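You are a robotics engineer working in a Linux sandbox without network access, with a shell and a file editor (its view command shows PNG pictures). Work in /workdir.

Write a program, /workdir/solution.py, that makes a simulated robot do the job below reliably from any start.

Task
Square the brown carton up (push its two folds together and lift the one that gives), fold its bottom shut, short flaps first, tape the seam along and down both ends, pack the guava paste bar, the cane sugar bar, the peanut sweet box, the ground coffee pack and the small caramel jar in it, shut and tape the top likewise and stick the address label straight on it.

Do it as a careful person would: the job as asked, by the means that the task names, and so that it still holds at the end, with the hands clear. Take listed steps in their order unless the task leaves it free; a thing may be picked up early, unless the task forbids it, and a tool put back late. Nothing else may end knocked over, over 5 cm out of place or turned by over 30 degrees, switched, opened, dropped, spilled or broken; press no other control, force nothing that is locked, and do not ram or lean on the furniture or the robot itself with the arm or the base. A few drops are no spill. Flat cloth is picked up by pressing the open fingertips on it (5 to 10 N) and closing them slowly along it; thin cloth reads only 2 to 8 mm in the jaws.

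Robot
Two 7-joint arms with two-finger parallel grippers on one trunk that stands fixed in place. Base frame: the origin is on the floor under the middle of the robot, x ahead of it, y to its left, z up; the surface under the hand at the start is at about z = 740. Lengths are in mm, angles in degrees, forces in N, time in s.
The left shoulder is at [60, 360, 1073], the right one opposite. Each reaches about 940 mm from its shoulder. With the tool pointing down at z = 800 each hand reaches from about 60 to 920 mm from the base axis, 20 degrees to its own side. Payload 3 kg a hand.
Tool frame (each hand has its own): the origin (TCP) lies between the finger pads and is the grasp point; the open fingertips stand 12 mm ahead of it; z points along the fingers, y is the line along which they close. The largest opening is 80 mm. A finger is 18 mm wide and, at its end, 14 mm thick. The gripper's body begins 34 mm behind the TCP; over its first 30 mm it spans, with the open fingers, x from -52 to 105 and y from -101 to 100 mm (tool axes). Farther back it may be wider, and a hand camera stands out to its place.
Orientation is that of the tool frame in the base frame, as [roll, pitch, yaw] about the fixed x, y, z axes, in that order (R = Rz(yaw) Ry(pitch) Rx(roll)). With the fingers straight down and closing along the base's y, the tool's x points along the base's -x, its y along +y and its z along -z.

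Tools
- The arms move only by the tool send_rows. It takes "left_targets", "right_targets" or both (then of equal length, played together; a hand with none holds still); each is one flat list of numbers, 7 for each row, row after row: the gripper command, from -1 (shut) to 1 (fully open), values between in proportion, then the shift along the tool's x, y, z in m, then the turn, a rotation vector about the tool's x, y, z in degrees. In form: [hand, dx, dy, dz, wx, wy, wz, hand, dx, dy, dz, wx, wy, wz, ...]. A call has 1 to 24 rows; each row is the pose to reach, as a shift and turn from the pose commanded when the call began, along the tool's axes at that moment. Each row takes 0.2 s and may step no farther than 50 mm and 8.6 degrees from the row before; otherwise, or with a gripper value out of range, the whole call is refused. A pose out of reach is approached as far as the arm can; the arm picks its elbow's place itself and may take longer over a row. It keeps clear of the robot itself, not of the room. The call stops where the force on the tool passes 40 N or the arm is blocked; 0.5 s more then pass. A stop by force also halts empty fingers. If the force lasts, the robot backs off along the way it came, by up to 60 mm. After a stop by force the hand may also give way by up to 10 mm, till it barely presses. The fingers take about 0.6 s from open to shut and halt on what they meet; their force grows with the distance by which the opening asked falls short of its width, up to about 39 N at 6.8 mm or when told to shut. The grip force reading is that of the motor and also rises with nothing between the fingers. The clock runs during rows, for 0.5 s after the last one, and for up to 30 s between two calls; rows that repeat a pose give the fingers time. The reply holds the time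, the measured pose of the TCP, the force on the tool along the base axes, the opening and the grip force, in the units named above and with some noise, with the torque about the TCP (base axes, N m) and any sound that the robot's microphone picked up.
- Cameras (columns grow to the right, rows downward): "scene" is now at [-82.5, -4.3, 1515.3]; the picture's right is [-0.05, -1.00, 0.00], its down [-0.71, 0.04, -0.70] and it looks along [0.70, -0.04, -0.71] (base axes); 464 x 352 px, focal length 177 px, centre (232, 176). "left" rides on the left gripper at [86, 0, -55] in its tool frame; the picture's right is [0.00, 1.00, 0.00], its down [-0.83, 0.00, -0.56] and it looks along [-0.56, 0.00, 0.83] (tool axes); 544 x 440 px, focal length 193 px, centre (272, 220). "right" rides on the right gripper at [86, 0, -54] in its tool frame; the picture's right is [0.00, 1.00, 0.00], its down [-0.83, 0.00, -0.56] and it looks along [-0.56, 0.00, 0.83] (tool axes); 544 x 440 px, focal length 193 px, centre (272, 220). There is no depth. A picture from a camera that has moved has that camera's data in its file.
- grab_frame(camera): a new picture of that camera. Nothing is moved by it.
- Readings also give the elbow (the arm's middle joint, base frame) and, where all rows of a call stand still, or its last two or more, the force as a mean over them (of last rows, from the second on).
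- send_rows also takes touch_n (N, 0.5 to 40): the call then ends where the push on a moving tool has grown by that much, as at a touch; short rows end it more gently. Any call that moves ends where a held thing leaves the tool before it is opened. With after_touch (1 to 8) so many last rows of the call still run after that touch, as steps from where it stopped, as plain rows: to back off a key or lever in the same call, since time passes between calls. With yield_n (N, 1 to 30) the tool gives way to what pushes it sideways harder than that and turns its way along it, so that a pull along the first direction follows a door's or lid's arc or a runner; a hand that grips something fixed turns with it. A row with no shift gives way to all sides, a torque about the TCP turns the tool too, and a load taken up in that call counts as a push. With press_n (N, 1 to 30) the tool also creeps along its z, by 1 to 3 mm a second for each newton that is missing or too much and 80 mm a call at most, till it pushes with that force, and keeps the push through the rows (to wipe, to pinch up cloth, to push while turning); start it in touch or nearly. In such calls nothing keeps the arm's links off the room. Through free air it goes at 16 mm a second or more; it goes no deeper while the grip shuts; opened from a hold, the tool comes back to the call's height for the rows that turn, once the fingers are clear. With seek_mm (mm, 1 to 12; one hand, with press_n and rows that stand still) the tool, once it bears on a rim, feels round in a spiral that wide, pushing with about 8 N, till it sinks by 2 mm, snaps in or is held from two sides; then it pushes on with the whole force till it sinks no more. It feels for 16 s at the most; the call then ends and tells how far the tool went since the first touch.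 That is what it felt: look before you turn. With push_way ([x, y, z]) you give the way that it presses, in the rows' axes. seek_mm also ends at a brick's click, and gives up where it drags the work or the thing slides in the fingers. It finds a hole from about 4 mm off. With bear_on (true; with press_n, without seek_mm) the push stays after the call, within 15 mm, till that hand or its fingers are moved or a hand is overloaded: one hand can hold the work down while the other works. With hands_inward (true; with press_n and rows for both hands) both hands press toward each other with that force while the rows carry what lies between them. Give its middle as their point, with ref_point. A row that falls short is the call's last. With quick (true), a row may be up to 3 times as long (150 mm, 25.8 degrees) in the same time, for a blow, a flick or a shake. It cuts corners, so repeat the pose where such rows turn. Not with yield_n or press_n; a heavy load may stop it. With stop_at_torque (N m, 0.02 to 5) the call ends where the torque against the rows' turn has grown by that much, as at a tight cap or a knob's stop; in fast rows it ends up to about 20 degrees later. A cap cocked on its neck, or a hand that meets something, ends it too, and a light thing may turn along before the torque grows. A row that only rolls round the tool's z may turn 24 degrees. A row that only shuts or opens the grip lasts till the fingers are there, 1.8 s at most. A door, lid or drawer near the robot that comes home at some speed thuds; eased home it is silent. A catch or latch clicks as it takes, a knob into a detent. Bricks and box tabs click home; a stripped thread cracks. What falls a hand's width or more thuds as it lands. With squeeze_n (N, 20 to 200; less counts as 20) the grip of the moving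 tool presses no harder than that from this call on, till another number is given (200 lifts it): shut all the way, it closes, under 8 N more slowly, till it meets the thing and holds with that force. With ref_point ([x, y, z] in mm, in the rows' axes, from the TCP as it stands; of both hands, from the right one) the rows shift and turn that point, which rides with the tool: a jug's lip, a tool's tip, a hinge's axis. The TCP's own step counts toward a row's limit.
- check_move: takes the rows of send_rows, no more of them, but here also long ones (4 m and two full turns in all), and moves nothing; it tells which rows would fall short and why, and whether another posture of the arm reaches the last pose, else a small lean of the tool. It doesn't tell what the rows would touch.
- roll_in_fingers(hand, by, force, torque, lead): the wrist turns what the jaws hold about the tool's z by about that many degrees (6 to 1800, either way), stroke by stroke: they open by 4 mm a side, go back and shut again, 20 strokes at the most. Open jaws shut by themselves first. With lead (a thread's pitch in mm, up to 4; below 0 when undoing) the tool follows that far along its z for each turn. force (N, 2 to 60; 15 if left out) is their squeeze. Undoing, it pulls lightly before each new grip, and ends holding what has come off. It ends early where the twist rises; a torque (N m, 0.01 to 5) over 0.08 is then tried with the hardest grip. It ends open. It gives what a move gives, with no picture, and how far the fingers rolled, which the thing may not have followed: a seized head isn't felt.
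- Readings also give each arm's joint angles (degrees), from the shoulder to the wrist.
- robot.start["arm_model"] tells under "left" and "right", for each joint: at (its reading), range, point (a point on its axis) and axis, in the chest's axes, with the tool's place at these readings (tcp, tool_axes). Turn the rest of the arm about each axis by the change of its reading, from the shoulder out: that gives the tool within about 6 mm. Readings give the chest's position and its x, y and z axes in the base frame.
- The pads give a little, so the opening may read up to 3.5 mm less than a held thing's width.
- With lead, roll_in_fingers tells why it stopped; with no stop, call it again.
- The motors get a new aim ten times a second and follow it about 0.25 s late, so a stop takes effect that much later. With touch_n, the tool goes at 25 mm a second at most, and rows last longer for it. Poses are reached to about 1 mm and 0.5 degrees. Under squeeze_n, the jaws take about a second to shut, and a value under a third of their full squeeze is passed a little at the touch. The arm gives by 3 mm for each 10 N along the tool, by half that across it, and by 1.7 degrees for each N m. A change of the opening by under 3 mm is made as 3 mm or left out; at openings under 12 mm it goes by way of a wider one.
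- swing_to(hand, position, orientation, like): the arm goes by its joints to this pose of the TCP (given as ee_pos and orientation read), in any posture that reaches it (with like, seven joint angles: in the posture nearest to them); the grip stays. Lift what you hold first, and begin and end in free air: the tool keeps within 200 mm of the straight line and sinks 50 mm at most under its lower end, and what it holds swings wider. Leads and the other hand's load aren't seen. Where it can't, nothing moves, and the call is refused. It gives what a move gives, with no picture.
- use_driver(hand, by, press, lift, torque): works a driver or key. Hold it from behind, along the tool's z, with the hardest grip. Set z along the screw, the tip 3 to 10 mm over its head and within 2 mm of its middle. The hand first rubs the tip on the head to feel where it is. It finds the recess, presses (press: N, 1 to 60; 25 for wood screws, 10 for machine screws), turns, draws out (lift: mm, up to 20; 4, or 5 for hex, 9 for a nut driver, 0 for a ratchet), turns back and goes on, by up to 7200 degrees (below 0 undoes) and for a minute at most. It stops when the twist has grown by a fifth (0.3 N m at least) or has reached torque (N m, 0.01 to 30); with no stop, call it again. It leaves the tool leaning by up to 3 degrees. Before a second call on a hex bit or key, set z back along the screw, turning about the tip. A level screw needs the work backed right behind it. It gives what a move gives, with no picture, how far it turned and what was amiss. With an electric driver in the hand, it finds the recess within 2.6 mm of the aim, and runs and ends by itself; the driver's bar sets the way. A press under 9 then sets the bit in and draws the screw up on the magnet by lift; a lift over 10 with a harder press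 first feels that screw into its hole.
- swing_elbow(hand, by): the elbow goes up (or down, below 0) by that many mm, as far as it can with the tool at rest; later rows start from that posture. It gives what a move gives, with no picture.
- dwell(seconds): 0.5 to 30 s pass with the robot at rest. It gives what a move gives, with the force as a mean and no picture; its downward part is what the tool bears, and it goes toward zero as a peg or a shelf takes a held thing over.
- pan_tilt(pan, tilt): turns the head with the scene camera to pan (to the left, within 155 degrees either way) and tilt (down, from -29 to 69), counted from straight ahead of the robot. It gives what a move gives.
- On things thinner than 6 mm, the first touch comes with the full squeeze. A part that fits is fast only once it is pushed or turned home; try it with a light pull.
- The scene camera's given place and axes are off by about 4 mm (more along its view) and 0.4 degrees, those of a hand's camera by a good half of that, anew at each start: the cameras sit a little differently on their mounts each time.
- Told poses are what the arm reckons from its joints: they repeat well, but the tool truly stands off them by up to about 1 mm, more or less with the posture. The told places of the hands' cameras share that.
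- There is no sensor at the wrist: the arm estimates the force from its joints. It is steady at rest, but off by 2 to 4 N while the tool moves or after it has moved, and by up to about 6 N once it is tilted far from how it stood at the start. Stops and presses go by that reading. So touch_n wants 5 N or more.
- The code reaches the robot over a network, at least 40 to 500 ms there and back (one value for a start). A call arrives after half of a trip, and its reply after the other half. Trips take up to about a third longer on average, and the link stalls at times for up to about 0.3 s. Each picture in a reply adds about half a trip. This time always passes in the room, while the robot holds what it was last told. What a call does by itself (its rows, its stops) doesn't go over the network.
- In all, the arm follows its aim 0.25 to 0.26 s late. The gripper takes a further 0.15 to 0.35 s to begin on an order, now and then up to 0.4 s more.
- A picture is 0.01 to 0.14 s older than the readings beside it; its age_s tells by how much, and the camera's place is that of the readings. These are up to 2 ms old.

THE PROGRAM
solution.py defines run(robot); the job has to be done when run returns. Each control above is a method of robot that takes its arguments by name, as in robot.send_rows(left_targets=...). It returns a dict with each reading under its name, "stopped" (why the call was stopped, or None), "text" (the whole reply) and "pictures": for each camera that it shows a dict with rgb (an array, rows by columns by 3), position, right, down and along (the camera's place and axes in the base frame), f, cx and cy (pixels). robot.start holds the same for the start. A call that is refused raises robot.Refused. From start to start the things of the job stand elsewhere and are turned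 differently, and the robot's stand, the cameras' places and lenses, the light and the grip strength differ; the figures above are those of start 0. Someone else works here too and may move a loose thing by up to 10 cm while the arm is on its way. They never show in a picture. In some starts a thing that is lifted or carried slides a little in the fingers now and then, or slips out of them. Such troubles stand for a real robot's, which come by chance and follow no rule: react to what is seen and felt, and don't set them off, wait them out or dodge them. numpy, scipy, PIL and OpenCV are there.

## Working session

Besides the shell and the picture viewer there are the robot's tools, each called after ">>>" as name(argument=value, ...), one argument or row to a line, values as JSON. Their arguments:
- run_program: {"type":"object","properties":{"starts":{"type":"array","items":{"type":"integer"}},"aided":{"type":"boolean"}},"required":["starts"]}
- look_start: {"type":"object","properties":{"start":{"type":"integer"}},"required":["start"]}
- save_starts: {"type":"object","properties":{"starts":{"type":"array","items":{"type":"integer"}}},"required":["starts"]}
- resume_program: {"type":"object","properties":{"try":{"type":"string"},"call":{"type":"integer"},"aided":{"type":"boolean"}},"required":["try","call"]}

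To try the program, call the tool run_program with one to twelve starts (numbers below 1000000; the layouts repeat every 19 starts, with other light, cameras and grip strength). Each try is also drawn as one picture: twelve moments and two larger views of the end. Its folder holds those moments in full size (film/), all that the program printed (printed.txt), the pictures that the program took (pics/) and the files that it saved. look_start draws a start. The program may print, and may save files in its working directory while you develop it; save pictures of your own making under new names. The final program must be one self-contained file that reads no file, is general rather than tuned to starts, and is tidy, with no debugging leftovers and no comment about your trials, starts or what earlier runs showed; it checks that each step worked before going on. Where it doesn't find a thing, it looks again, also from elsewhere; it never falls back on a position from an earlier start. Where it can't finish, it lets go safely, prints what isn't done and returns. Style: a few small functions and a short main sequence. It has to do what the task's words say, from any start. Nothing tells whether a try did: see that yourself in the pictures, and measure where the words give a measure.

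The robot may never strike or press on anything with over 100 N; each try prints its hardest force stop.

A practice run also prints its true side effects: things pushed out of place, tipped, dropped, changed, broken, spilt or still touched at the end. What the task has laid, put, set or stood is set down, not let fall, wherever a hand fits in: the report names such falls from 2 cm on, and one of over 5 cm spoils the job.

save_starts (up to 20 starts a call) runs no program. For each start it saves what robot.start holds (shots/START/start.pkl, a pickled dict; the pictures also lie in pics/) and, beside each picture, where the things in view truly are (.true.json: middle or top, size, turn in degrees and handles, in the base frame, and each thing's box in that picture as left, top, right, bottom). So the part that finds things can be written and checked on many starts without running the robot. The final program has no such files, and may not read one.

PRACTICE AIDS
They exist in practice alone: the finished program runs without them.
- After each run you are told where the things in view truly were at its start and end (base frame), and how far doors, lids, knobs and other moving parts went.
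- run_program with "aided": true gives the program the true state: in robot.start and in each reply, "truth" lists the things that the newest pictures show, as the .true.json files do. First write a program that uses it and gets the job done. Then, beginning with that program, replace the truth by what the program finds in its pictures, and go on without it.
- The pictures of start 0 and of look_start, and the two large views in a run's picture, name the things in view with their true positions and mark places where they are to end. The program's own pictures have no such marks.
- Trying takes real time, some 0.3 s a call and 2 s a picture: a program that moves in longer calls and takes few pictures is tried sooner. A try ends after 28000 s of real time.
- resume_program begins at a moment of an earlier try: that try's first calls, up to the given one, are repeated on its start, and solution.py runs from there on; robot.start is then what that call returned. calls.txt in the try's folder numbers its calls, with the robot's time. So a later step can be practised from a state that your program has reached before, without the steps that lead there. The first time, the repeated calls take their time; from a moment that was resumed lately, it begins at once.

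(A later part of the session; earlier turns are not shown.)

```bash
cd /workdir/dev; cat p/e_*.py p/f_*.py
```

```text
# ---------------------------------------------------------------- squaring the carton

def astride(carton, fold, corner):
    """The right hand over the lying tube's upper right edge: one finger on its side, one above its top.

    fold tells how far to the left of the carton's middle the fold on the table lies.
    """
    (c, s), lean = cs(corner), np.interp(corner, (40, 60), (-0.04, 0.12))
    R = frame(lean * carton.w - 0.36 * carton.u - Z, -heading(carton.yaw + 40))
    lower = 80 * R[2, 1]
    tip = carton.at(15, fold - 242 - 170 * c + lower * min(c / s, lean), max(4 + 170 * s - lower, 4))
    return tip - R @ (-9, -40, 12), R, 80


def at_folds(carton, corner, apart=0):
    """Both hands' fingers against the lying carton's folds while it opens to that corner angle.

    A steep wall meets the left hand's body instead of its fingers. The hand draws back
    for that at first; once the wall is too steep to wedge it, the carton slides instead.
    """
    def overhang(angle):
        return max(9, 54 - 55 / np.tan(np.radians(angle)))

    left = 120 + 85 * cs(carton.corner)[0] + overhang(np.clip(corner + 3, carton.corner, max(68, carton.corner)))
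    fold = left - overhang(corner) + 5 * (corner > carton.corner)
    return dict(left=(carton.at(0, left + apart, 13.5), down(carton.w), 50),
                right=astride(carton, fold - apart, corner))


def above_by(ways, height):
    return {hand: raised(way, height) for hand, way in ways.items()}


def in_turn(*ways):
    """Way points for both hands, one after another, as a list for each hand."""
    return {hand: [way[hand] for way in ways] for hand in ways[0]}


def flat_clearance(carton, obstacles):
    """How far the flat carton, and the hands that open it, keep from obstacles."""
    sheet = block(carton.at(0, 0, 6), (WALL + 2 * FLAP, 2 * (END + SIDE), 12))
    hands = [*at_folds(carton, 2, 12).values(), at_folds(carton, 92, 12)["left"]]
    return min(room(hands, obstacles), gap(skin(sheet, 20), obstacles))


def flat_spot(obstacles):
    options = [Carton(586, y, 0, "lying", 2) for y in nearest_first(-90, -130, 130)]
    return roomiest(options, lambda option: flat_clearance(option, obstacles), 12)


def slide_flat(bench):
    """Slide the flat carton under the fingertips to its spot."""
    def fingertips(carton):
        return {hand: (carton.at(-30, 120 * side, 22.5 - 0.75 * side), down(-carton.u), 60)
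                for hand, side in SIDES.items()}

    goal = flat_spot(bench.obstacles())
    for _ in range(4):
        carton = bench.find_flat_carton()
        if np.hypot(carton.x - goal.x, carton.y - goal.y) < 8 and abs(carton.yaw) < 3:
            return
        bench.move(**in_turn(above_by(fingertips(carton), 140), above_by(fingertips(carton), 12)))
        bench.move(**fingertips(carton), step=4)
        bench.move(**fingertips(goal), step=15, swivel=2)
        bench.move(**above_by(fingertips(goal), 150))
    raise Failed("the flat carton does not follow the fingers")


def open_out(bench):
    """Push the folds together and lift the one that gives until the side walls stand upright."""
    carton, corner = bench.carton, bench.carton.corner
    start = at_folds(carton, corner, 12)
    for hand, (p, R, _) in start.items():
        bench.swing(hand, p + 160 * Z, R)
    bench.move(**above_by(start, 30))
    bench.move(**start, step=8)
    bench.move(**at_folds(carton, corner), step=4)
    if corner < 25:
        bench.press("right", np.interp(corner, (10, 25), (27, 18)), carton.w)
    for higher, force in ((5, 27), (9, 27), (16, 27), (25, 25), (34, 20)):
        if higher > corner + 1:
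            rise = 170 * (cs(higher)[1] - cs(corner)[1])
            bench.rub("right", rise * Z, force, carton.w, step=rise / 6)
            corner = higher
    miss = bench.aim["right"][0] - at_folds(carton, corner + 0.1)["right"][0]

    def on_arc(angle):
        ways = at_folds(carton, angle)
        p, R, opening = ways["right"]
        return dict(ways, right=(p + miss * np.interp(angle, (72, 92), (1, 0)), R, opening))

    bench.move(**in_turn(*map(on_arc, steps(corner, 92, 2.6)[1:])))
    bench.press("right", 18, -Z, bear_on=True)
    require(bench.pose("right")[0][2] > TABLE + 168, "the carton has not opened")


def overbend(bench):
    """Bend the upright tube past square as far as it goes, since the creases spring back."""
    carton = bench.carton
    upright = bench.pose("right")[0]
    fold = (upright - astride(carton, 0, 90)[0]) @ carton.w
    bench.shift("left", 16 * carton.w + 16 * Z, step=6)
    bench.move(left=[raised(bench.aim["left"], 200), (carton.at(0, fold + 200, 300),)])
    for first, last, force in ((90, 110, 17), (110, 132, 12)):
        arc = np.array([astride(carton, fold, corner)[0] for corner in steps(first, last, 2)])
        bench.move(right=[(p,) for p in bench.aim["right"][0] + arc[1:] - arc[0]], **bench.pushing("right", force, -Z))
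    bench.press("right", 20, -Z, rows=10)
    there = bench.pose("right")[0]
    bent = 90 + np.degrees(np.arccos(min(1, 1 + (there - upright)[2] / 170)))
    fold = (there - astride(carton, 0, bent)[0]) @ carton.w
    bench.move(right=[raised(astride(carton, fold, corner), 6) for corner in steps(bent, 66, 4)])
    bench.shift("right", 160 * Z)
    bench.carton = replace(carton, y=carton.at(0, fold - 145, 0)[1], corner=72)


def square_up(bench):
    if bench.carton.corner > 2:
        bench.measure_carton()
    if bench.carton.corner < 8:
        slide_flat(bench)
    bench.carton = replace(bench.carton, corner=max(bench.carton.corner, 2.5))
    open_out(bench)
    overbend(bench)
    require(bench.measure_carton().corner > 55, "the carton has sprung back")


def work_spot(bench, stance):
    """The standing carton, turned so that both arms get at its ends and placed clear of the gun."""
    y = max(-25, gun_stand(bench, bench.obstacles(GUN)).at(GRIP, 0, 0)[1] + 262)
    return dict(x=626, y=y, yaw=np.interp(y, (-30, 70), (-45, -39)), stance=stance)


def stand_up(bench):
    """Take the lying tube by its upper bottom flap and stand it with that end up."""
    carton = bench.carton
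    goal = Carton(**work_spot(bench, "bottom up"), corner=carton.corner)
    p, R = carton.at(-121, -SIDE * cs(carton.corner)[0], 175), frame(carton.u, -carton.w)
    bench.park("left")
    bench.move(right=[(p + 170 * Z, down(-carton.u), 40), (p - 36 * carton.u + 120 * Z, R),
                      (p - 36 * carton.u,), (p,)])
    bench.grip("right", 0)
    require(bench.width("right") > 1.2, "the flap is not between the fingers")
    bench.shift("right", 170 * Z, step=25)
    hanging = goal.at(0, 0, 158) - goal.across
    bench.move(right=[(hanging + 60 * Y, down(-Y)), (hanging, down(-goal.u))])
    bench.move(right=(goal.at(0, 0, FLAP - 10) - goal.across,), step=10)
    bench.grip("right", 28)
    bench.shift("right", 120 * Z)
    bench.carton = goal
    bench.measure_carton()


# ---------------------------------------------------------------- the flaps

def on_flap(carton, hand, kind, angle, lean=0.0, radius=66.0, face=1):
    """Fingertips on the outer (1) or inner (-1) face of the long or short flap on that hand's side."""
    if kind == "long":
        out, hinge = SIDES[hand] * carton.w, carton.at(0, 0, 0) + SIDES[hand] * carton.across
    else:
        out, hinge = -SIDES[hand] * carton.u, carton.at(-SIDES[hand] * END, 0, -CARD)
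    (c, s), R = cs(angle), down(out, -lean)
    normal = face * (c * out + s * Z)
    return hinge + radius * (c * Z - s * out) + (2 + 9 * abs(normal @ R[:, 0])) * normal - 12 * R[:, 2], R, 50


def spread(bench, kind):
    """Bend a pair of upright flaps outward so far that they stay there."""
    carton = bench.carton
    skew = 0.1 * (kind == "long")  # the left hand's camera needs more room

    def inside(angle):
        lean = np.interp(angle, (-40, 0), (0, 12))
        return {hand: on_flap(carton, hand, kind, angle * (1 + skew * side), lean, face=-1)
                for hand, side in SIDES.items()}

    first = 10 + np.clip(max((carton.left, carton.right) if kind == "long" else (carton.near, carton.far)), 2, 12)
    for hand, (p, R, _) in inside(first).items():
        bench.swing(hand, p + vec(0, 60 * SIDES[hand], 130), R)
    bench.move(**in_turn(above_by(inside(first), 70), *map(inside, steps(first, -102, 6))))
    clear = {hand: (p + vec(-40, 0, 125),) for hand, (p, _, _) in inside(-40).items()}
    bench.move(**in_turn(*map(inside, (-80, -60, -40)), clear))


def fold_short_flaps(bench):
    """Fold both short flaps in together, past shut, since they spring back half of the way."""
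    carton = bench.carton

    def outside(angle):
        lean, radius = np.interp(angle, (0, 60, 105, 135), (0, 12, 15, 2)), np.interp(angle, (0, 90, 135), (68, 58, 50))
        return {hand: on_flap(carton, hand, "short", angle, lean, radius) for hand in SIDES}

    first = min(carton.near, carton.far, 0) - 14
    reach = END + 26 + FLAP * cs(first + 104)[0]
    for hand, (p, R, _) in outside(first).items():
        beside = vec(*carton.at(-SIDES[hand] * reach, 0, 0)[:2], p[2])
        bench.swing(hand, beside + 125 * Z, R)
        bench.move(**{hand: (beside, R, 50)})
    bench.move(**in_turn(*map(outside, steps(first, 105, 5))))
    bench.move(**in_turn(*map(outside, steps(109, 127, 4))))
    bench.move(**in_turn(*map(outside, range(127, 40, -10)), above_by(outside(45), 60)))
    bench.move(left=(carton.at(-120, 100, 170),), right=(carton.at(120, -150, 170),))


def fold_long_flaps(bench):
    """Hold the short flaps flat with the left fingertips and fold the long flaps over them."""
    carton = bench.carton

    def outside(hand, angle):
        lean, radius = np.interp(angle, (-60, 0, 60), (10, 25, 38)), np.interp(angle, (-60, -20, 10, 60), (66, 74, 74, 52))
        return on_flap(carton, hand, "long", angle, lean, radius)

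    def fold(hand):
        beside = carton.at(0, 190 * SIDES[hand], 20)
        bench.move(**{hand: [(beside + 110 * Z, *outside(hand, -70)[1:]), (beside,)]})
        for first, last in ((-70, 16), (22, 52), (58, 93)):
            require(np.linalg.norm(bench.force(hand)) < 20, "a long flap jams")
            bench.move(**{**bench.aim, hand: [outside(hand, angle) for angle in steps(first, last, 5)]})

    bench.swing("left", carton.at(0, 100, 170), down(carton.w))
    bench.swing("right", carton.at(0, -190, 170), outside("right", -70)[1])
    bench.move(left=[(carton.at(0, 50, 130), None, 80), (carton.at(0, 50, 65),)])
    bench.move(left=(carton.at(0, 50, 4),), step=8)
    fold("right")
    bench.move(left=[(carton.at(0, 55, 70),), (carton.at(0, 100, 130),)])
    fold("left")
    bench.move(**{hand: [*(outside(hand, angle) for angle in range(80, 10, -10)),
                         (carton.at(-30, 130 * side, 170), down(side * carton.w))] for hand, side in SIDES.items()})


def spread_long_flaps(bench):
    spread(bench, "long")
    carton = bench.measure_carton(left=-50, right=-50)
    require(max(carton.left, carton.right) < -30, "the long flaps do not stay spread")


def spread_short_flaps(bench):
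    spread(bench, "short")
    carton = bench.measure_carton(near=-50, far=-50)
    require(max(carton.near, carton.far) < -30, "the short flaps do not stay spread")


def shut_short_flaps(bench):
    fold_short_flaps(bench)
    carton = bench.measure_carton(near=64, far=64)
    require(min(carton.near, carton.far) > 40, "the short flaps do not stay in")


def shut_long_flaps(bench):
    fold_long_flaps(bench)
    carton = bench.measure_carton(near=75, far=75, left=45, right=45)
    require(min(carton.left, carton.right) > 25, "the long flaps do not stay in")
```

```bash
cd /workdir/dev; cat p/g_*.py p/h_*.py
```

```text
# ---------------------------------------------------------------- the tape

GRIP, NOSE = 50.0, 233.0
GUN_TO_TOOL = down(X, 26)


def gun_grasp(gun):
    """So pitched that the handle's end rests against the hand and the gun cannot swivel."""
    return gun.at(GRIP, 0, 29), turn(Z, gun.yaw) @ GUN_TO_TOOL, 40


def gun_stand(bench, obstacles):
    """The gun by its place, moved and turned just as far as the hand and the arm need to take it."""
    gun = bench.gun_place or bench.things[GUN]
    options = [replace(gun, x=gun.x + dx, y=gun.y + dy, yaw=gun.yaw - turned)
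               for dx, dy, turned in product((0, 40, -40), (0, *range(10, 60, 5), *range(-120, 121, 20)), (0, 12))]

    def clearance(option):
        return min(bench.grasp_room("right", gun_grasp(option), obstacles),
                   gap(np.vstack([skin(b, 30) for b in replace(option, shape=SOLID[GUN]).blocks()]), obstacles) + 6)

    return roomiest(sorted(options, key=gun.distance), clearance, 6)


def hold_gun(bench, grasp):
    bench.take("right", bench.approach("right", GUN, grasp), 22)
    bench.gun_place = bench.gun_place or bench.things[GUN]


def shift_gun(bench, goal):
    """Take the gun's handle from above in any way that there is room for, and bring the gun to a goal."""
    def grasp(gun, along, twist, pitch):
        return gun.at(along, 0, 45 - pitch / 3), down(heading(gun.yaw + twist), pitch), 40

    gun = bench.things[GUN]
    style = roomiest(product((GRIP, 20), (0, 180), (0, 20, -15)), lambda style: min(
        bench.grasp_room("right", grasp(place, *style), bench.around(GUN)) for place in (gun, goal)), 4)
    hold_gun(bench, lambda gun: grasp(gun, *style))
    p, R, _ = grasp(goal, *style)
    if goal.distance(bench.things[GUN]) > 70 or cs(goal.yaw - bench.things[GUN].yaw)[0] < 0.9:
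        bench.shift("right", 110 * Z, step=12)
        bench.carry("right", p + 110 * Z, R)
        bench.lower("right", p)
    else:
        bench.move(right=(p + Z, R), step=8, swivel=2)
    bench.grip("right", 40)
    bench.shift("right", 150 * Z)
    bench.things[GUN] = goal


def take_gun(bench):
    bench.find(GUN)
    if bench.grasp_room("right", gun_grasp(bench.things[GUN]), bench.around(GUN)) < 5:
        shift_gun(bench, gun_stand(bench, bench.around(GUN)))
    hold_gun(bench, gun_grasp)
    bench.shift("right", 30 * Z, step=8)
    bench.move(right=lifted(bench.aim["right"], 1068))


def put_gun_down(bench, gun):
    p, R, _ = gun_grasp(gun)
    bench.move(right=[(vec(*p[:2], bench.carton.at(0, 0, 70)[2]), R), (p + 30 * Z,)])
    bench.move(right=(p - Z,), step=6)
    bench.grip("right", 40)
    bench.shift("right", 230 * Z)
    bench.things[GUN] = gun


def hold_flaps(bench, u, w):
    """Keep both long flaps, and the carton with them, down with the left fingertips."""
    carton = bench.carton
    bench.move(left=[(carton.at(u, 120, 150), None, 80), (carton.at(u, w, 120),), (carton.at(u, w, 75),)])
    bench.move(left=(carton.at(u, w, 19),), step=8)
    bench.press("left", 24, -Z, rows=10, bear_on=True)


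def release_flaps(bench):
    bench.shift("left", 36 * Z, step=6)
    bench.move(left=[raised(bench.aim["left"], 60), (vec(620, bench.carton.y + 400, 1100),)])


class Roller:
    """Leads the gun's roller to places (u, z, slant). At slant 0 the gun points down, at 90 back along the seam."""

    def __init__(self, bench):
        self.bench, self.carton, self.offset = bench, bench.carton, vec(NOSE - GRIP, -31, 0)

    def way(self, u, z, slant):
        c, s = cs(slant)
        gun = frame(-self.carton.w, -s * self.carton.u - c * Z)
        return self.carton.at(u, 0, z) - gun @ self.offset, gun @ GUN_TO_TOOL, 0

    def place(self):
        p, R = self.bench.pose("right")
        return p + R @ GUN_TO_TOOL.T @ self.offset - self.carton.at(0, 0, 0)

    def go(self, *places, step=6, **options):
        return self.bench.move(right=[self.way(*place) for place in places], step=step, **options)

    def feel_wall(self, *place):
        require(self.go(place, step=4, touch_n=5), "the roller finds no wall")
        return self.place() @ self.carton.u

    def feel_top(self):
        """Set the roller down on the top, which tells how much farther than thought it stands from the hand."""
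        self.bench.press("right", 10, -Z, rows=7)
        farther = self.place()[2] - 15.5
        self.offset[0] += farther
        return farther

    def along_top(self, u, force):
        self.bench.rub("right", (self.way(u, 0, -4)[0] - self.bench.aim["right"][0]) * (1, 1, 0), force, -Z, step=7)
        require(self.bench.width("right") < 25, "the roller has caught")


def tape_far_end(bench, roller):
    """Roll up the far wall and hop onto the top. Gives where the roller meets that wall."""
    carton = bench.carton
    low = max(-46, TABLE + 64 - RIMS[carton.stance])
    p, R, _ = roller.way(175, low, 60)
    bench.move(right=(vec(780, carton.y - 260, 1130), roller.way(0, 0, 0)[1]))
    bench.swing("right", vec(*p[:2], 1050), R, [5 + carton.yaw, 62, 55, 70, 35, 45, -35])
    hold_flaps(bench, -70, 0)
    roller.go((175, low, 60), (168, low, 60), step=20)
    wall = roller.feel_wall(118, low, 60)
    roller.go(*[(wall - 5.5, low, 60)] * 2, (wall - 5.5, -18, 65), (wall - 5.5, 1, 68))
    roller.go((wall + 2, 2, 68), (wall + 1, 15, 50), (wall - 7, 26, 25), step=12)
    bench.elbow("right", 1110)
    roller.go((wall - 15, 26, 10), step=12)
    bench.elbow("right", 1110)
    roller.go((54 + 0.4 * wall, 26, -4), (54 + 0.4 * wall, 22, -4), step=12)
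    return wall - cs(60)[1] * roller.feel_top()


def tape_seam_and_near_end(bench, roller, wall):
    """Roll along the seam, the left hand giving way, then down the near wall, and cut the tape."""
    roller.along_top(25, 10)
    release_flaps(bench)
    roller.along_top(wall + 19, 17)  # so hard that the tape's pull does not tip the carton
    roller.go((wall + 15, 19, -4), (wall - 1, 17, -35), (wall - 9, 6, -58), (wall - 9, -3, -80), step=12)
    hold_flaps(bench, 35, 25)
    roller.go(*[(wall + 9, -3, -80)] * 3, (wall + 9, -41, -80), step=4)
    bench.sounds.clear()
    roller.go((wall + 5, -41, -55), (wall + 4, -41, -43))
    for depth in range(7, 24, 4):
        if "snap" not in bench.sounds:
            roller.go((wall + depth, -41, -43))
    roller.go((wall - 15, -41, -55))
    release_flaps(bench)
    bench.move(right=[roller.way(wall - 20, 50, -70),
                      (bench.carton.at(-120, 0, 100), turn(Z, bench.carton.yaw) @ GUN_TO_TOOL)])


def taped(views, carton, u, z):
    """The share of these places along the seam that some view shows in a deeper colour than the card beside them."""
    points = np.array([[carton.at(*place) for place in np.broadcast(u, w, z)] for w in (-10, 10, -48, 48)])
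    depths = [view.sample(view.tints[..., 0] + view.tints[..., 1], points) for view in views]
    return np.any([depth[:2].min(0) > depth[2:].max(0) + 0.1 for depth in depths], axis=0).mean()


def check_tape(bench):
    """Look from all four sides, since the tape's gloss hides it from some."""
    carton = bench.measure_carton(near=90, far=90, left=90, right=90)
    views = [bench.view(hand) for hand in SIDES]
    for hand, side in SIDES.items():
        bench.swing(hand, carton.at(-side * 170, 0, 150), down(-side * carton.u, -15))
        views.append(bench.view(hand))
        require(taped(views[-1:], carton, -side * (END + 2), steps(-14, -34, 2)) > 0.8, "an end is not taped")
    require(taped(views, carton, steps(-108, 108, 6), 3) > 0.94, "the seam is not taped")


def tape_shut(bench):
    bench.swing("left", bench.carton.at(-70, 120, 170), down(-bench.carton.u, -10))
    take_gun(bench)
    roller = Roller(bench)
    tape_seam_and_near_end(bench, roller, tape_far_end(bench, roller) - 2 * END - 27)
    stand = gun_stand(bench, bench.around(GUN))
    try:
        put_gun_down(bench, stand)
    except Slipped:
        let_go(bench)
        attempt(bench, "pick the gun up", partial(return_gun, goal=stand))
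    check_tape(bench)


def return_gun(bench, goal=None):
    """Bring the gun back to its place if it has strayed or fallen."""
    bench.find(GUN)
    gun, goal = bench.things[GUN], goal or bench.gun_place
    if bench.fallen or goal.distance(gun) > 15 or cs(goal.yaw - gun.yaw)[0] < 0.96:
        shift_gun(bench, goal)


# ---------------------------------------------------------------- turning the carton over

def round_corners(x, y, z, yaw, apart):
    """Both hands' open fingers round two opposite upright edges of the carton."""
    def way(side):
        out = -side * heading(yaw - 45)
        return vec(x, y, z) + side * turn(Z, yaw) @ vec(-120, 88.5, 0) + (apart - 16) * out, down(out), 50
    return {hand: way(side) for hand, side in SIDES.items()}


def on_end_walls(x, y, z, roll_, apart):
    """Both hands' fingertips on the end walls of the carton, which lies along y and is rolled about it."""
    c, s = cs(np.interp(roll_, (0, 180), (8, -8)))

    def way(out):
        R = turn(Y, roll_) @ frame(-c * out - s * Z, s * out - c * Z)
        return vec(x, y, z) + (123.6 + 9 * abs(s) + apart) * out - 12 * R[:, 2], R, 80
    return {hand: way(side * Y) for hand, side in SIDES.items()}


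def carry_between(bench, hold, places, squeeze):
    """Close in on the carton with both hands, take it through the places and let go."""
    bench.move(**hold(*places[0], 18))
    bench.move(**hold(*places[0], 5), step=8)
    bench.move(**hold(*places[0], -squeeze), step=2.5)
    for start, end in zip(places, places[1:]):
        bench.move(**in_turn(*(hold(*place, -squeeze) for place in np.linspace(start, end, 7)[1:])), step=20, swivel=6)
    bench.move(**hold(*places[-1], 18), step=6)
    bench.move(**hold(*places[-1][:2], 1030, places[-1][3], 18))


def turn_over(bench):
    carton = bench.carton

    def clearance(spot):
        hands = [*on_end_walls(*spot, 848, 0, 25).values(), *on_end_walls(*spot, 821, 180, 18).values()]
        footprint = block((*spot, TABLE + 10), (2 * SIDE, 2 * END + 30, 20))
        return min(room(hands, bench.obstacles()), gap(skin(footprint), bench.obstacles()))

    x, y = roomiest([(x, y) for y in nearest_first(carton.y, -130, 130, 10) for x in (630, 612)], clearance, 5)
    for hand, (p, R, _) in round_corners(carton.x, carton.y, 1030, carton.yaw, 18).items():
        bench.swing(hand, p, R)
    bench.move(**round_corners(carton.x, carton.y, 990, carton.yaw, 18))
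    carry_between(bench, round_corners, [(carton.x, carton.y, 917, carton.yaw), (x, y, 917, -90)], 1)
    bench.move(**on_end_walls(x, y, 1020, 0, 25))
    carry_between(bench, on_end_walls, [(x, y, z, roll_) for z, roll_ in (
        (848, 0), (950, 0), (950, 90), (950, 180), (840, 180), (821, 180))], 6)
    bench.carton = Carton(x, y, -90, "upright")
    bench.measure_carton()


def move_to_work_spot(bench):
    """Lead the open carton by its right long flap."""
    carton, goal = bench.carton, replace(bench.carton, **work_spot(bench, "upright"))

    def pinch(share, height):
        there = replace(carton, **{name: np.interp(share, (0, 1), (getattr(carton, name), getattr(goal, name)))
                                   for name in ("x", "y", "yaw")})
        return there.at(0, -SIDE, height), down(there.u)

    bench.park("left")
    bench.swing("right", *pinch(0, 190))
    bench.move(right=[(*pinch(0, 135), 40), pinch(0, 65)])
    bench.grip("right", 0)
    bench.move(right=[pinch(share, 67) for share in np.linspace(0, 1, 9)], step=12)
    bench.grip("right", 40)
    bench.move(right=pinch(1, 190))
    bench.carton = goal
    carton = bench.measure_carton()
    require(np.hypot(carton.x - goal.x, carton.y - goal.y) < 15, "the carton has not come along")
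```

```bash
cd /workdir/dev; cat p/i_*.py p/j_*.py p/k_*.py
```

```text
# ---------------------------------------------------------------- packing

# The flattest bars lie at the ends, where the short flaps dip in as they are folded.
Slot = namedtuple("Slot", "u w z pitches roll facing")
SLOTS = {GUAVA: Slot(64, -14, -52, (10,), -28, 1), CANE: Slot(-64, -14, -54, (10,), 28, 1),
         PEANUT: Slot(0, 27, -66, (31,), 0, 1), COFFEE: Slot(0, 27, -28, (26, 18, 38), 0, 1),
         JAR: Slot(0, -51, -41, (31,), 0, -1)}
ANY_STYLE = [(twist + half, pitch, roll) for roll in (0, 10, -10, 20, -20) for twist in (0, 15, -15, 30, -30)
             for pitch in (26, 10, 38) for half in (0, 180)]


def goods_grasp(name, thing, twist, pitch, roll=0):
    _, width, height = GOODS[name]
    opening = min(80, width + (28 if twist % 180 and name != JAR else 20))
    return thing.at(0, 0, height - (pitch > 12) * 4), down(heading(thing.yaw + twist), pitch, roll), opening


def best_grasp(bench, name, thing, styles):
    """The twist, pitch and roll with which to take a thing, and the room that this leaves."""
    def clearance(style):
        return bench.grasp_room("left", goods_grasp(name, thing, *style), bench.around(name))

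    style = roomiest(styles, clearance, 4)
    return style, clearance(style)


def packing_styles(name):
    return [(twist, pitch) for pitch in SLOTS[name].pitches for twist in range(0, 360, 20 if name == JAR else 180)]


def lift_goods(bench, name, style):
    bench.take("left", bench.approach("left", name, lambda thing: goods_grasp(name, thing, *style)), GOODS[name][1])
    bench.shift("left", 40 * Z, step=12)


def set_down(bench, name, p):
    bench.move(left=(p + 60 * Z,))
    bench.lower("left", p)
    bench.grip("left", GOODS[name][1] + 10)
    bench.shift("left", 200 * Z)


def work_clearance(bench):
    """A function that tells how far blocks keep from where the carton is going to be worked on."""
    area = skin(block((610, work_spot(bench, "upright")["y"] + 140, TABLE), (280, 200, 10)), 20)
    if bench.carton.stance != "lying":
        return partial(gap, area)
    flat = flat_spot(bench.obstacles(*GOODS))
    return lambda blocks: min(gap(area, blocks), flat_clearance(flat, blocks) - 9)


def bring_into_the_open(bench, name, neighbours_too=True):
    """Take a thing in whatever way it can be taken, and put it where the hand has room."""
    thing, from_work = bench.things[name], work_clearance(bench)
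    style, free = best_grasp(bench, name, thing, ANY_STYLE)
    others = [other for other in GOODS if other != name and other in bench.things]
    if free < 0 and others and neighbours_too:
        bring_into_the_open(bench, min(others, key=lambda other: thing.distance(bench.things[other])), False)
        style, _ = best_grasp(bench, name, thing, ANY_STYLE)

    def clearance(spot):
        body, = replace(spot, shape=bar(*GOODS[name])).blocks()
        free = min(gap(skin(body), bench.obstacles(name)) - 15, from_work([body]) - 10)
        if free < 0:
            return free - 50
        return min(free, *(best_grasp(bench, name, spot, [(0, pitch)])[1] for pitch in (style[1], SLOTS[name].pitches[0])))

    spots = [replace(thing, x=x, y=y, yaw=yaw) for x, y, yaw in product(range(600, 790, 30), range(250, 620, 30), (0, 90))]
    spot = roomiest(sorted(spots, key=thing.distance), clearance, 12)
    lift_goods(bench, name, style)
    p, R, _ = goods_grasp(name, spot, 0, style[1])
    bench.shift("left", 50 * Z)
    bench.carry("left", p + 90 * Z, R)
    set_down(bench, name, p)
    bench.find(name)


def make_room(bench):
    from_work = work_clearance(bench)
    for name in sorted(GOODS, key=lambda name: -bench.things[name].y):
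        if from_work(replace(bench.things[name], shape=SOLID[name]).blocks()) < 0:
            bring_into_the_open(bench, name)


def pack(bench, name):
    carton, slot = bench.carton, SLOTS[name]
    bench.find(name)
    if best_grasp(bench, name, bench.things[name], packing_styles(name))[1] < 1:
        bring_into_the_open(bench, name)
    style, _ = best_grasp(bench, name, bench.things[name], packing_styles(name))
    lift_goods(bench, name, style)
    p, R = carton.at(slot.u, slot.w, slot.z), down(slot.facing * carton.w, style[1], slot.facing * slot.roll)
    bench.move(left=lifted(bench.aim["left"]))
    bench.swing("left", vec(640, carton.y + 280, 1000), down(Y, style[1]))
    bench.move(left=(vec(*p[:2], 990), R))
    set_down(bench, name, p)
    del bench.things[name]
# ---------------------------------------------------------------- the label

def along_label(way, slope, aside):
    """Pointing along a level direction and down by slope, one finger above the other, the wrist swung aside."""
    c, s = cs(slope)
    return frame(c * way - s * Z, np.cross(Z, way)) @ turn(Y, aside)


def take_label(bench):
    """Pinch the end that overhangs the feeder and peel the label off. Gives how far the wrist is aside."""
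    bench.find(LABEL)
    label = bench.things[LABEL]
    aside = np.interp(label.yaw - bearing(label.at(0, 0, 0) - SHOULDERS["right"]), (-10, 46), (48, 16))
    p, R, opening = bench.approach("right", LABEL, lambda label: (
        label.at(-49, 0, 86), along_label(heading(label.yaw), 40, aside), 30), [-25, 20, 0, 115, 80, 55, -14])
    back = -37 * heading(bench.things[LABEL].yaw)
    bench.move(right=[(p + back + 60 * Z, R), (p + back,)])
    bench.move(right=(p,), step=8)
    bench.grip("right", 0)
    bench.shift("right", 27 * Z, step=6)
    bench.move(right=[(p + 0.2 * back + 77 * Z,), (p + back + 140 * Z,)], step=9)
    return aside


def lay_label(bench, aside):
    """Touch down the label's free end, lay it about that end and draw the fingers out."""
    carton = bench.carton
    R, end = along_label(carton.u, 55, aside), carton.at(57, -42, 1)

    def held(slope, length):
        c, s = cs(slope)
        return end + length * (s * Z - c * carton.u), R

    bench.shift("right", 100 * Z)
    bench.swing("right", vec(640, -300, 1080), down(-Y))
    bench.swing("right", *raised(held(64, 120), 90), [-5, 17, 38, 120, -100, 22, -120])
    bench.move(right=held(64, 120), step=10)
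    bench.move(right=[held(63, 110), held(45, 110), held(30, 108), held(19, 106)], step=6)
    bench.grip("right", 16)
    p = bench.aim["right"][0]
    bench.move(right=[(p - 20 * carton.u + 3 * Z,), (p - 50 * carton.u + 13 * Z,)], step=4)
    bench.shift("right", 100 * Z - 30 * carton.u, step=10)


def press_label_on(bench):
    """Dab it all over, since rubbing would drag the carton along."""
    carton = bench.carton
    R = down(-carton.u)
    bench.swing("right", carton.at(48, -42, 140), R)
    for opening, first in ((10, 47), (44, -47)):
        for u in np.linspace(first, -first, 6):
            bench.move(right=[(carton.at(u, -42, 24), R, opening)] * 2)
            bench.press("right", 8, -Z, rows=7)
            bench.shift("right", 12 * Z)
    bench.shift("right", 120 * Z)


def check_label(bench):
    carton = bench.carton
    bench.swing("right", carton.at(0, -42, 200) - 40 * X, down(-X))
    x, y, z = carton.at(0, -42, 2)
    label, share = fit_thing(bench.view("right"), LABEL, Thing(x, y, carton.yaw, [PAPER._replace(middle=(z - TABLE) * Z)]))
    require(share > 0.85, "the label is not on the carton")
    require(abs(label.yaw - carton.yaw) < 6, "the label is not straight")


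def stick_label(bench):
    lay_label(bench, take_label(bench))
    press_label_on(bench)
    check_label(bench)


# ---------------------------------------------------------------- the job

def survey(bench):
    bench.park()
    bench.find_flat_carton()
    bench.find(GUN, LABEL)
    bench.find(*GOODS)


def let_go(bench):
    """Put what a hand still holds back where it was taken, and bring both hands up and away."""
    for hand in ("right", "left"):
        p, R = bench.pose(hand)
        bench.aim[hand] = (p, R, bench.aim[hand][2])
        holds = bench.aim[hand][2] == 0 and bench.width(hand) > 15
        if not holds:
            bench.grip(hand, max(bench.aim[hand][2], 30))
        top = p - 40 * unit((p - SHOULDERS[hand]) * (1, 1, 0)) * (p[2] > 900)
        with suppress(Failed):
            bench.move(**{hand: (vec(*top[:2], np.clip(p[2] + 100, 1050, max(1200, p[2]))),)}, step=15)
        if holds:
            p, R, opening = bench.taken
            bench.carry(hand, vec(*p[:2], 1080), R)
            bench.move(**{hand: (p + 30 * Z,)})
            bench.lower(hand, p)
            bench.grip(hand, opening)
            bench.shift(hand, 230 * Z)
        bench.park(hand)


def attempt(bench, title, step):
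    """Do a step, and after trouble look at the carton afresh and do it again. True once it is done."""
    for tries in range(8):
        try:
            if tries:
                let_go(bench)
                if bench.carton and bench.carton.stance != "lying":
                    bench.measure_carton()
            step(bench)
            return True
        except (Failed, bench.robot.Refused) as trouble:
            print(f"Trouble at '{title}': {trouble}")
    return False


STEPS = [("find the things", survey), ("make room", make_room),
         ("square the carton up", square_up), ("stand it bottom up", stand_up),
         ("spread the long bottom flaps", spread_long_flaps), ("fold the short bottom flaps", shut_short_flaps),
         ("fold the long bottom flaps", shut_long_flaps), ("tape the bottom", tape_shut),
         ("turn the carton over", turn_over), ("set it straight", move_to_work_spot),
         ("spread the long top flaps", spread_long_flaps), ("spread the short top flaps", spread_short_flaps),
         *((f"pack the {name}", partial(pack, name=name)) for name in SLOTS),
         ("fold the short top flaps", shut_short_flaps), ("fold the long top flaps", shut_long_flaps),
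         ("tape the top", tape_shut), ("stick the label on", stick_label), ("put the gun back", return_gun),
         ("clear the hands", Bench.park)]


def run(robot):
    bench = Bench(robot)
    for number, (title, step) in enumerate(STEPS):
        if not attempt(bench, title, step):
            print("Not done: " + "; ".join(title for title, _ in STEPS[number:-1]))
            attempt(bench, "let go", let_go)
            return
```

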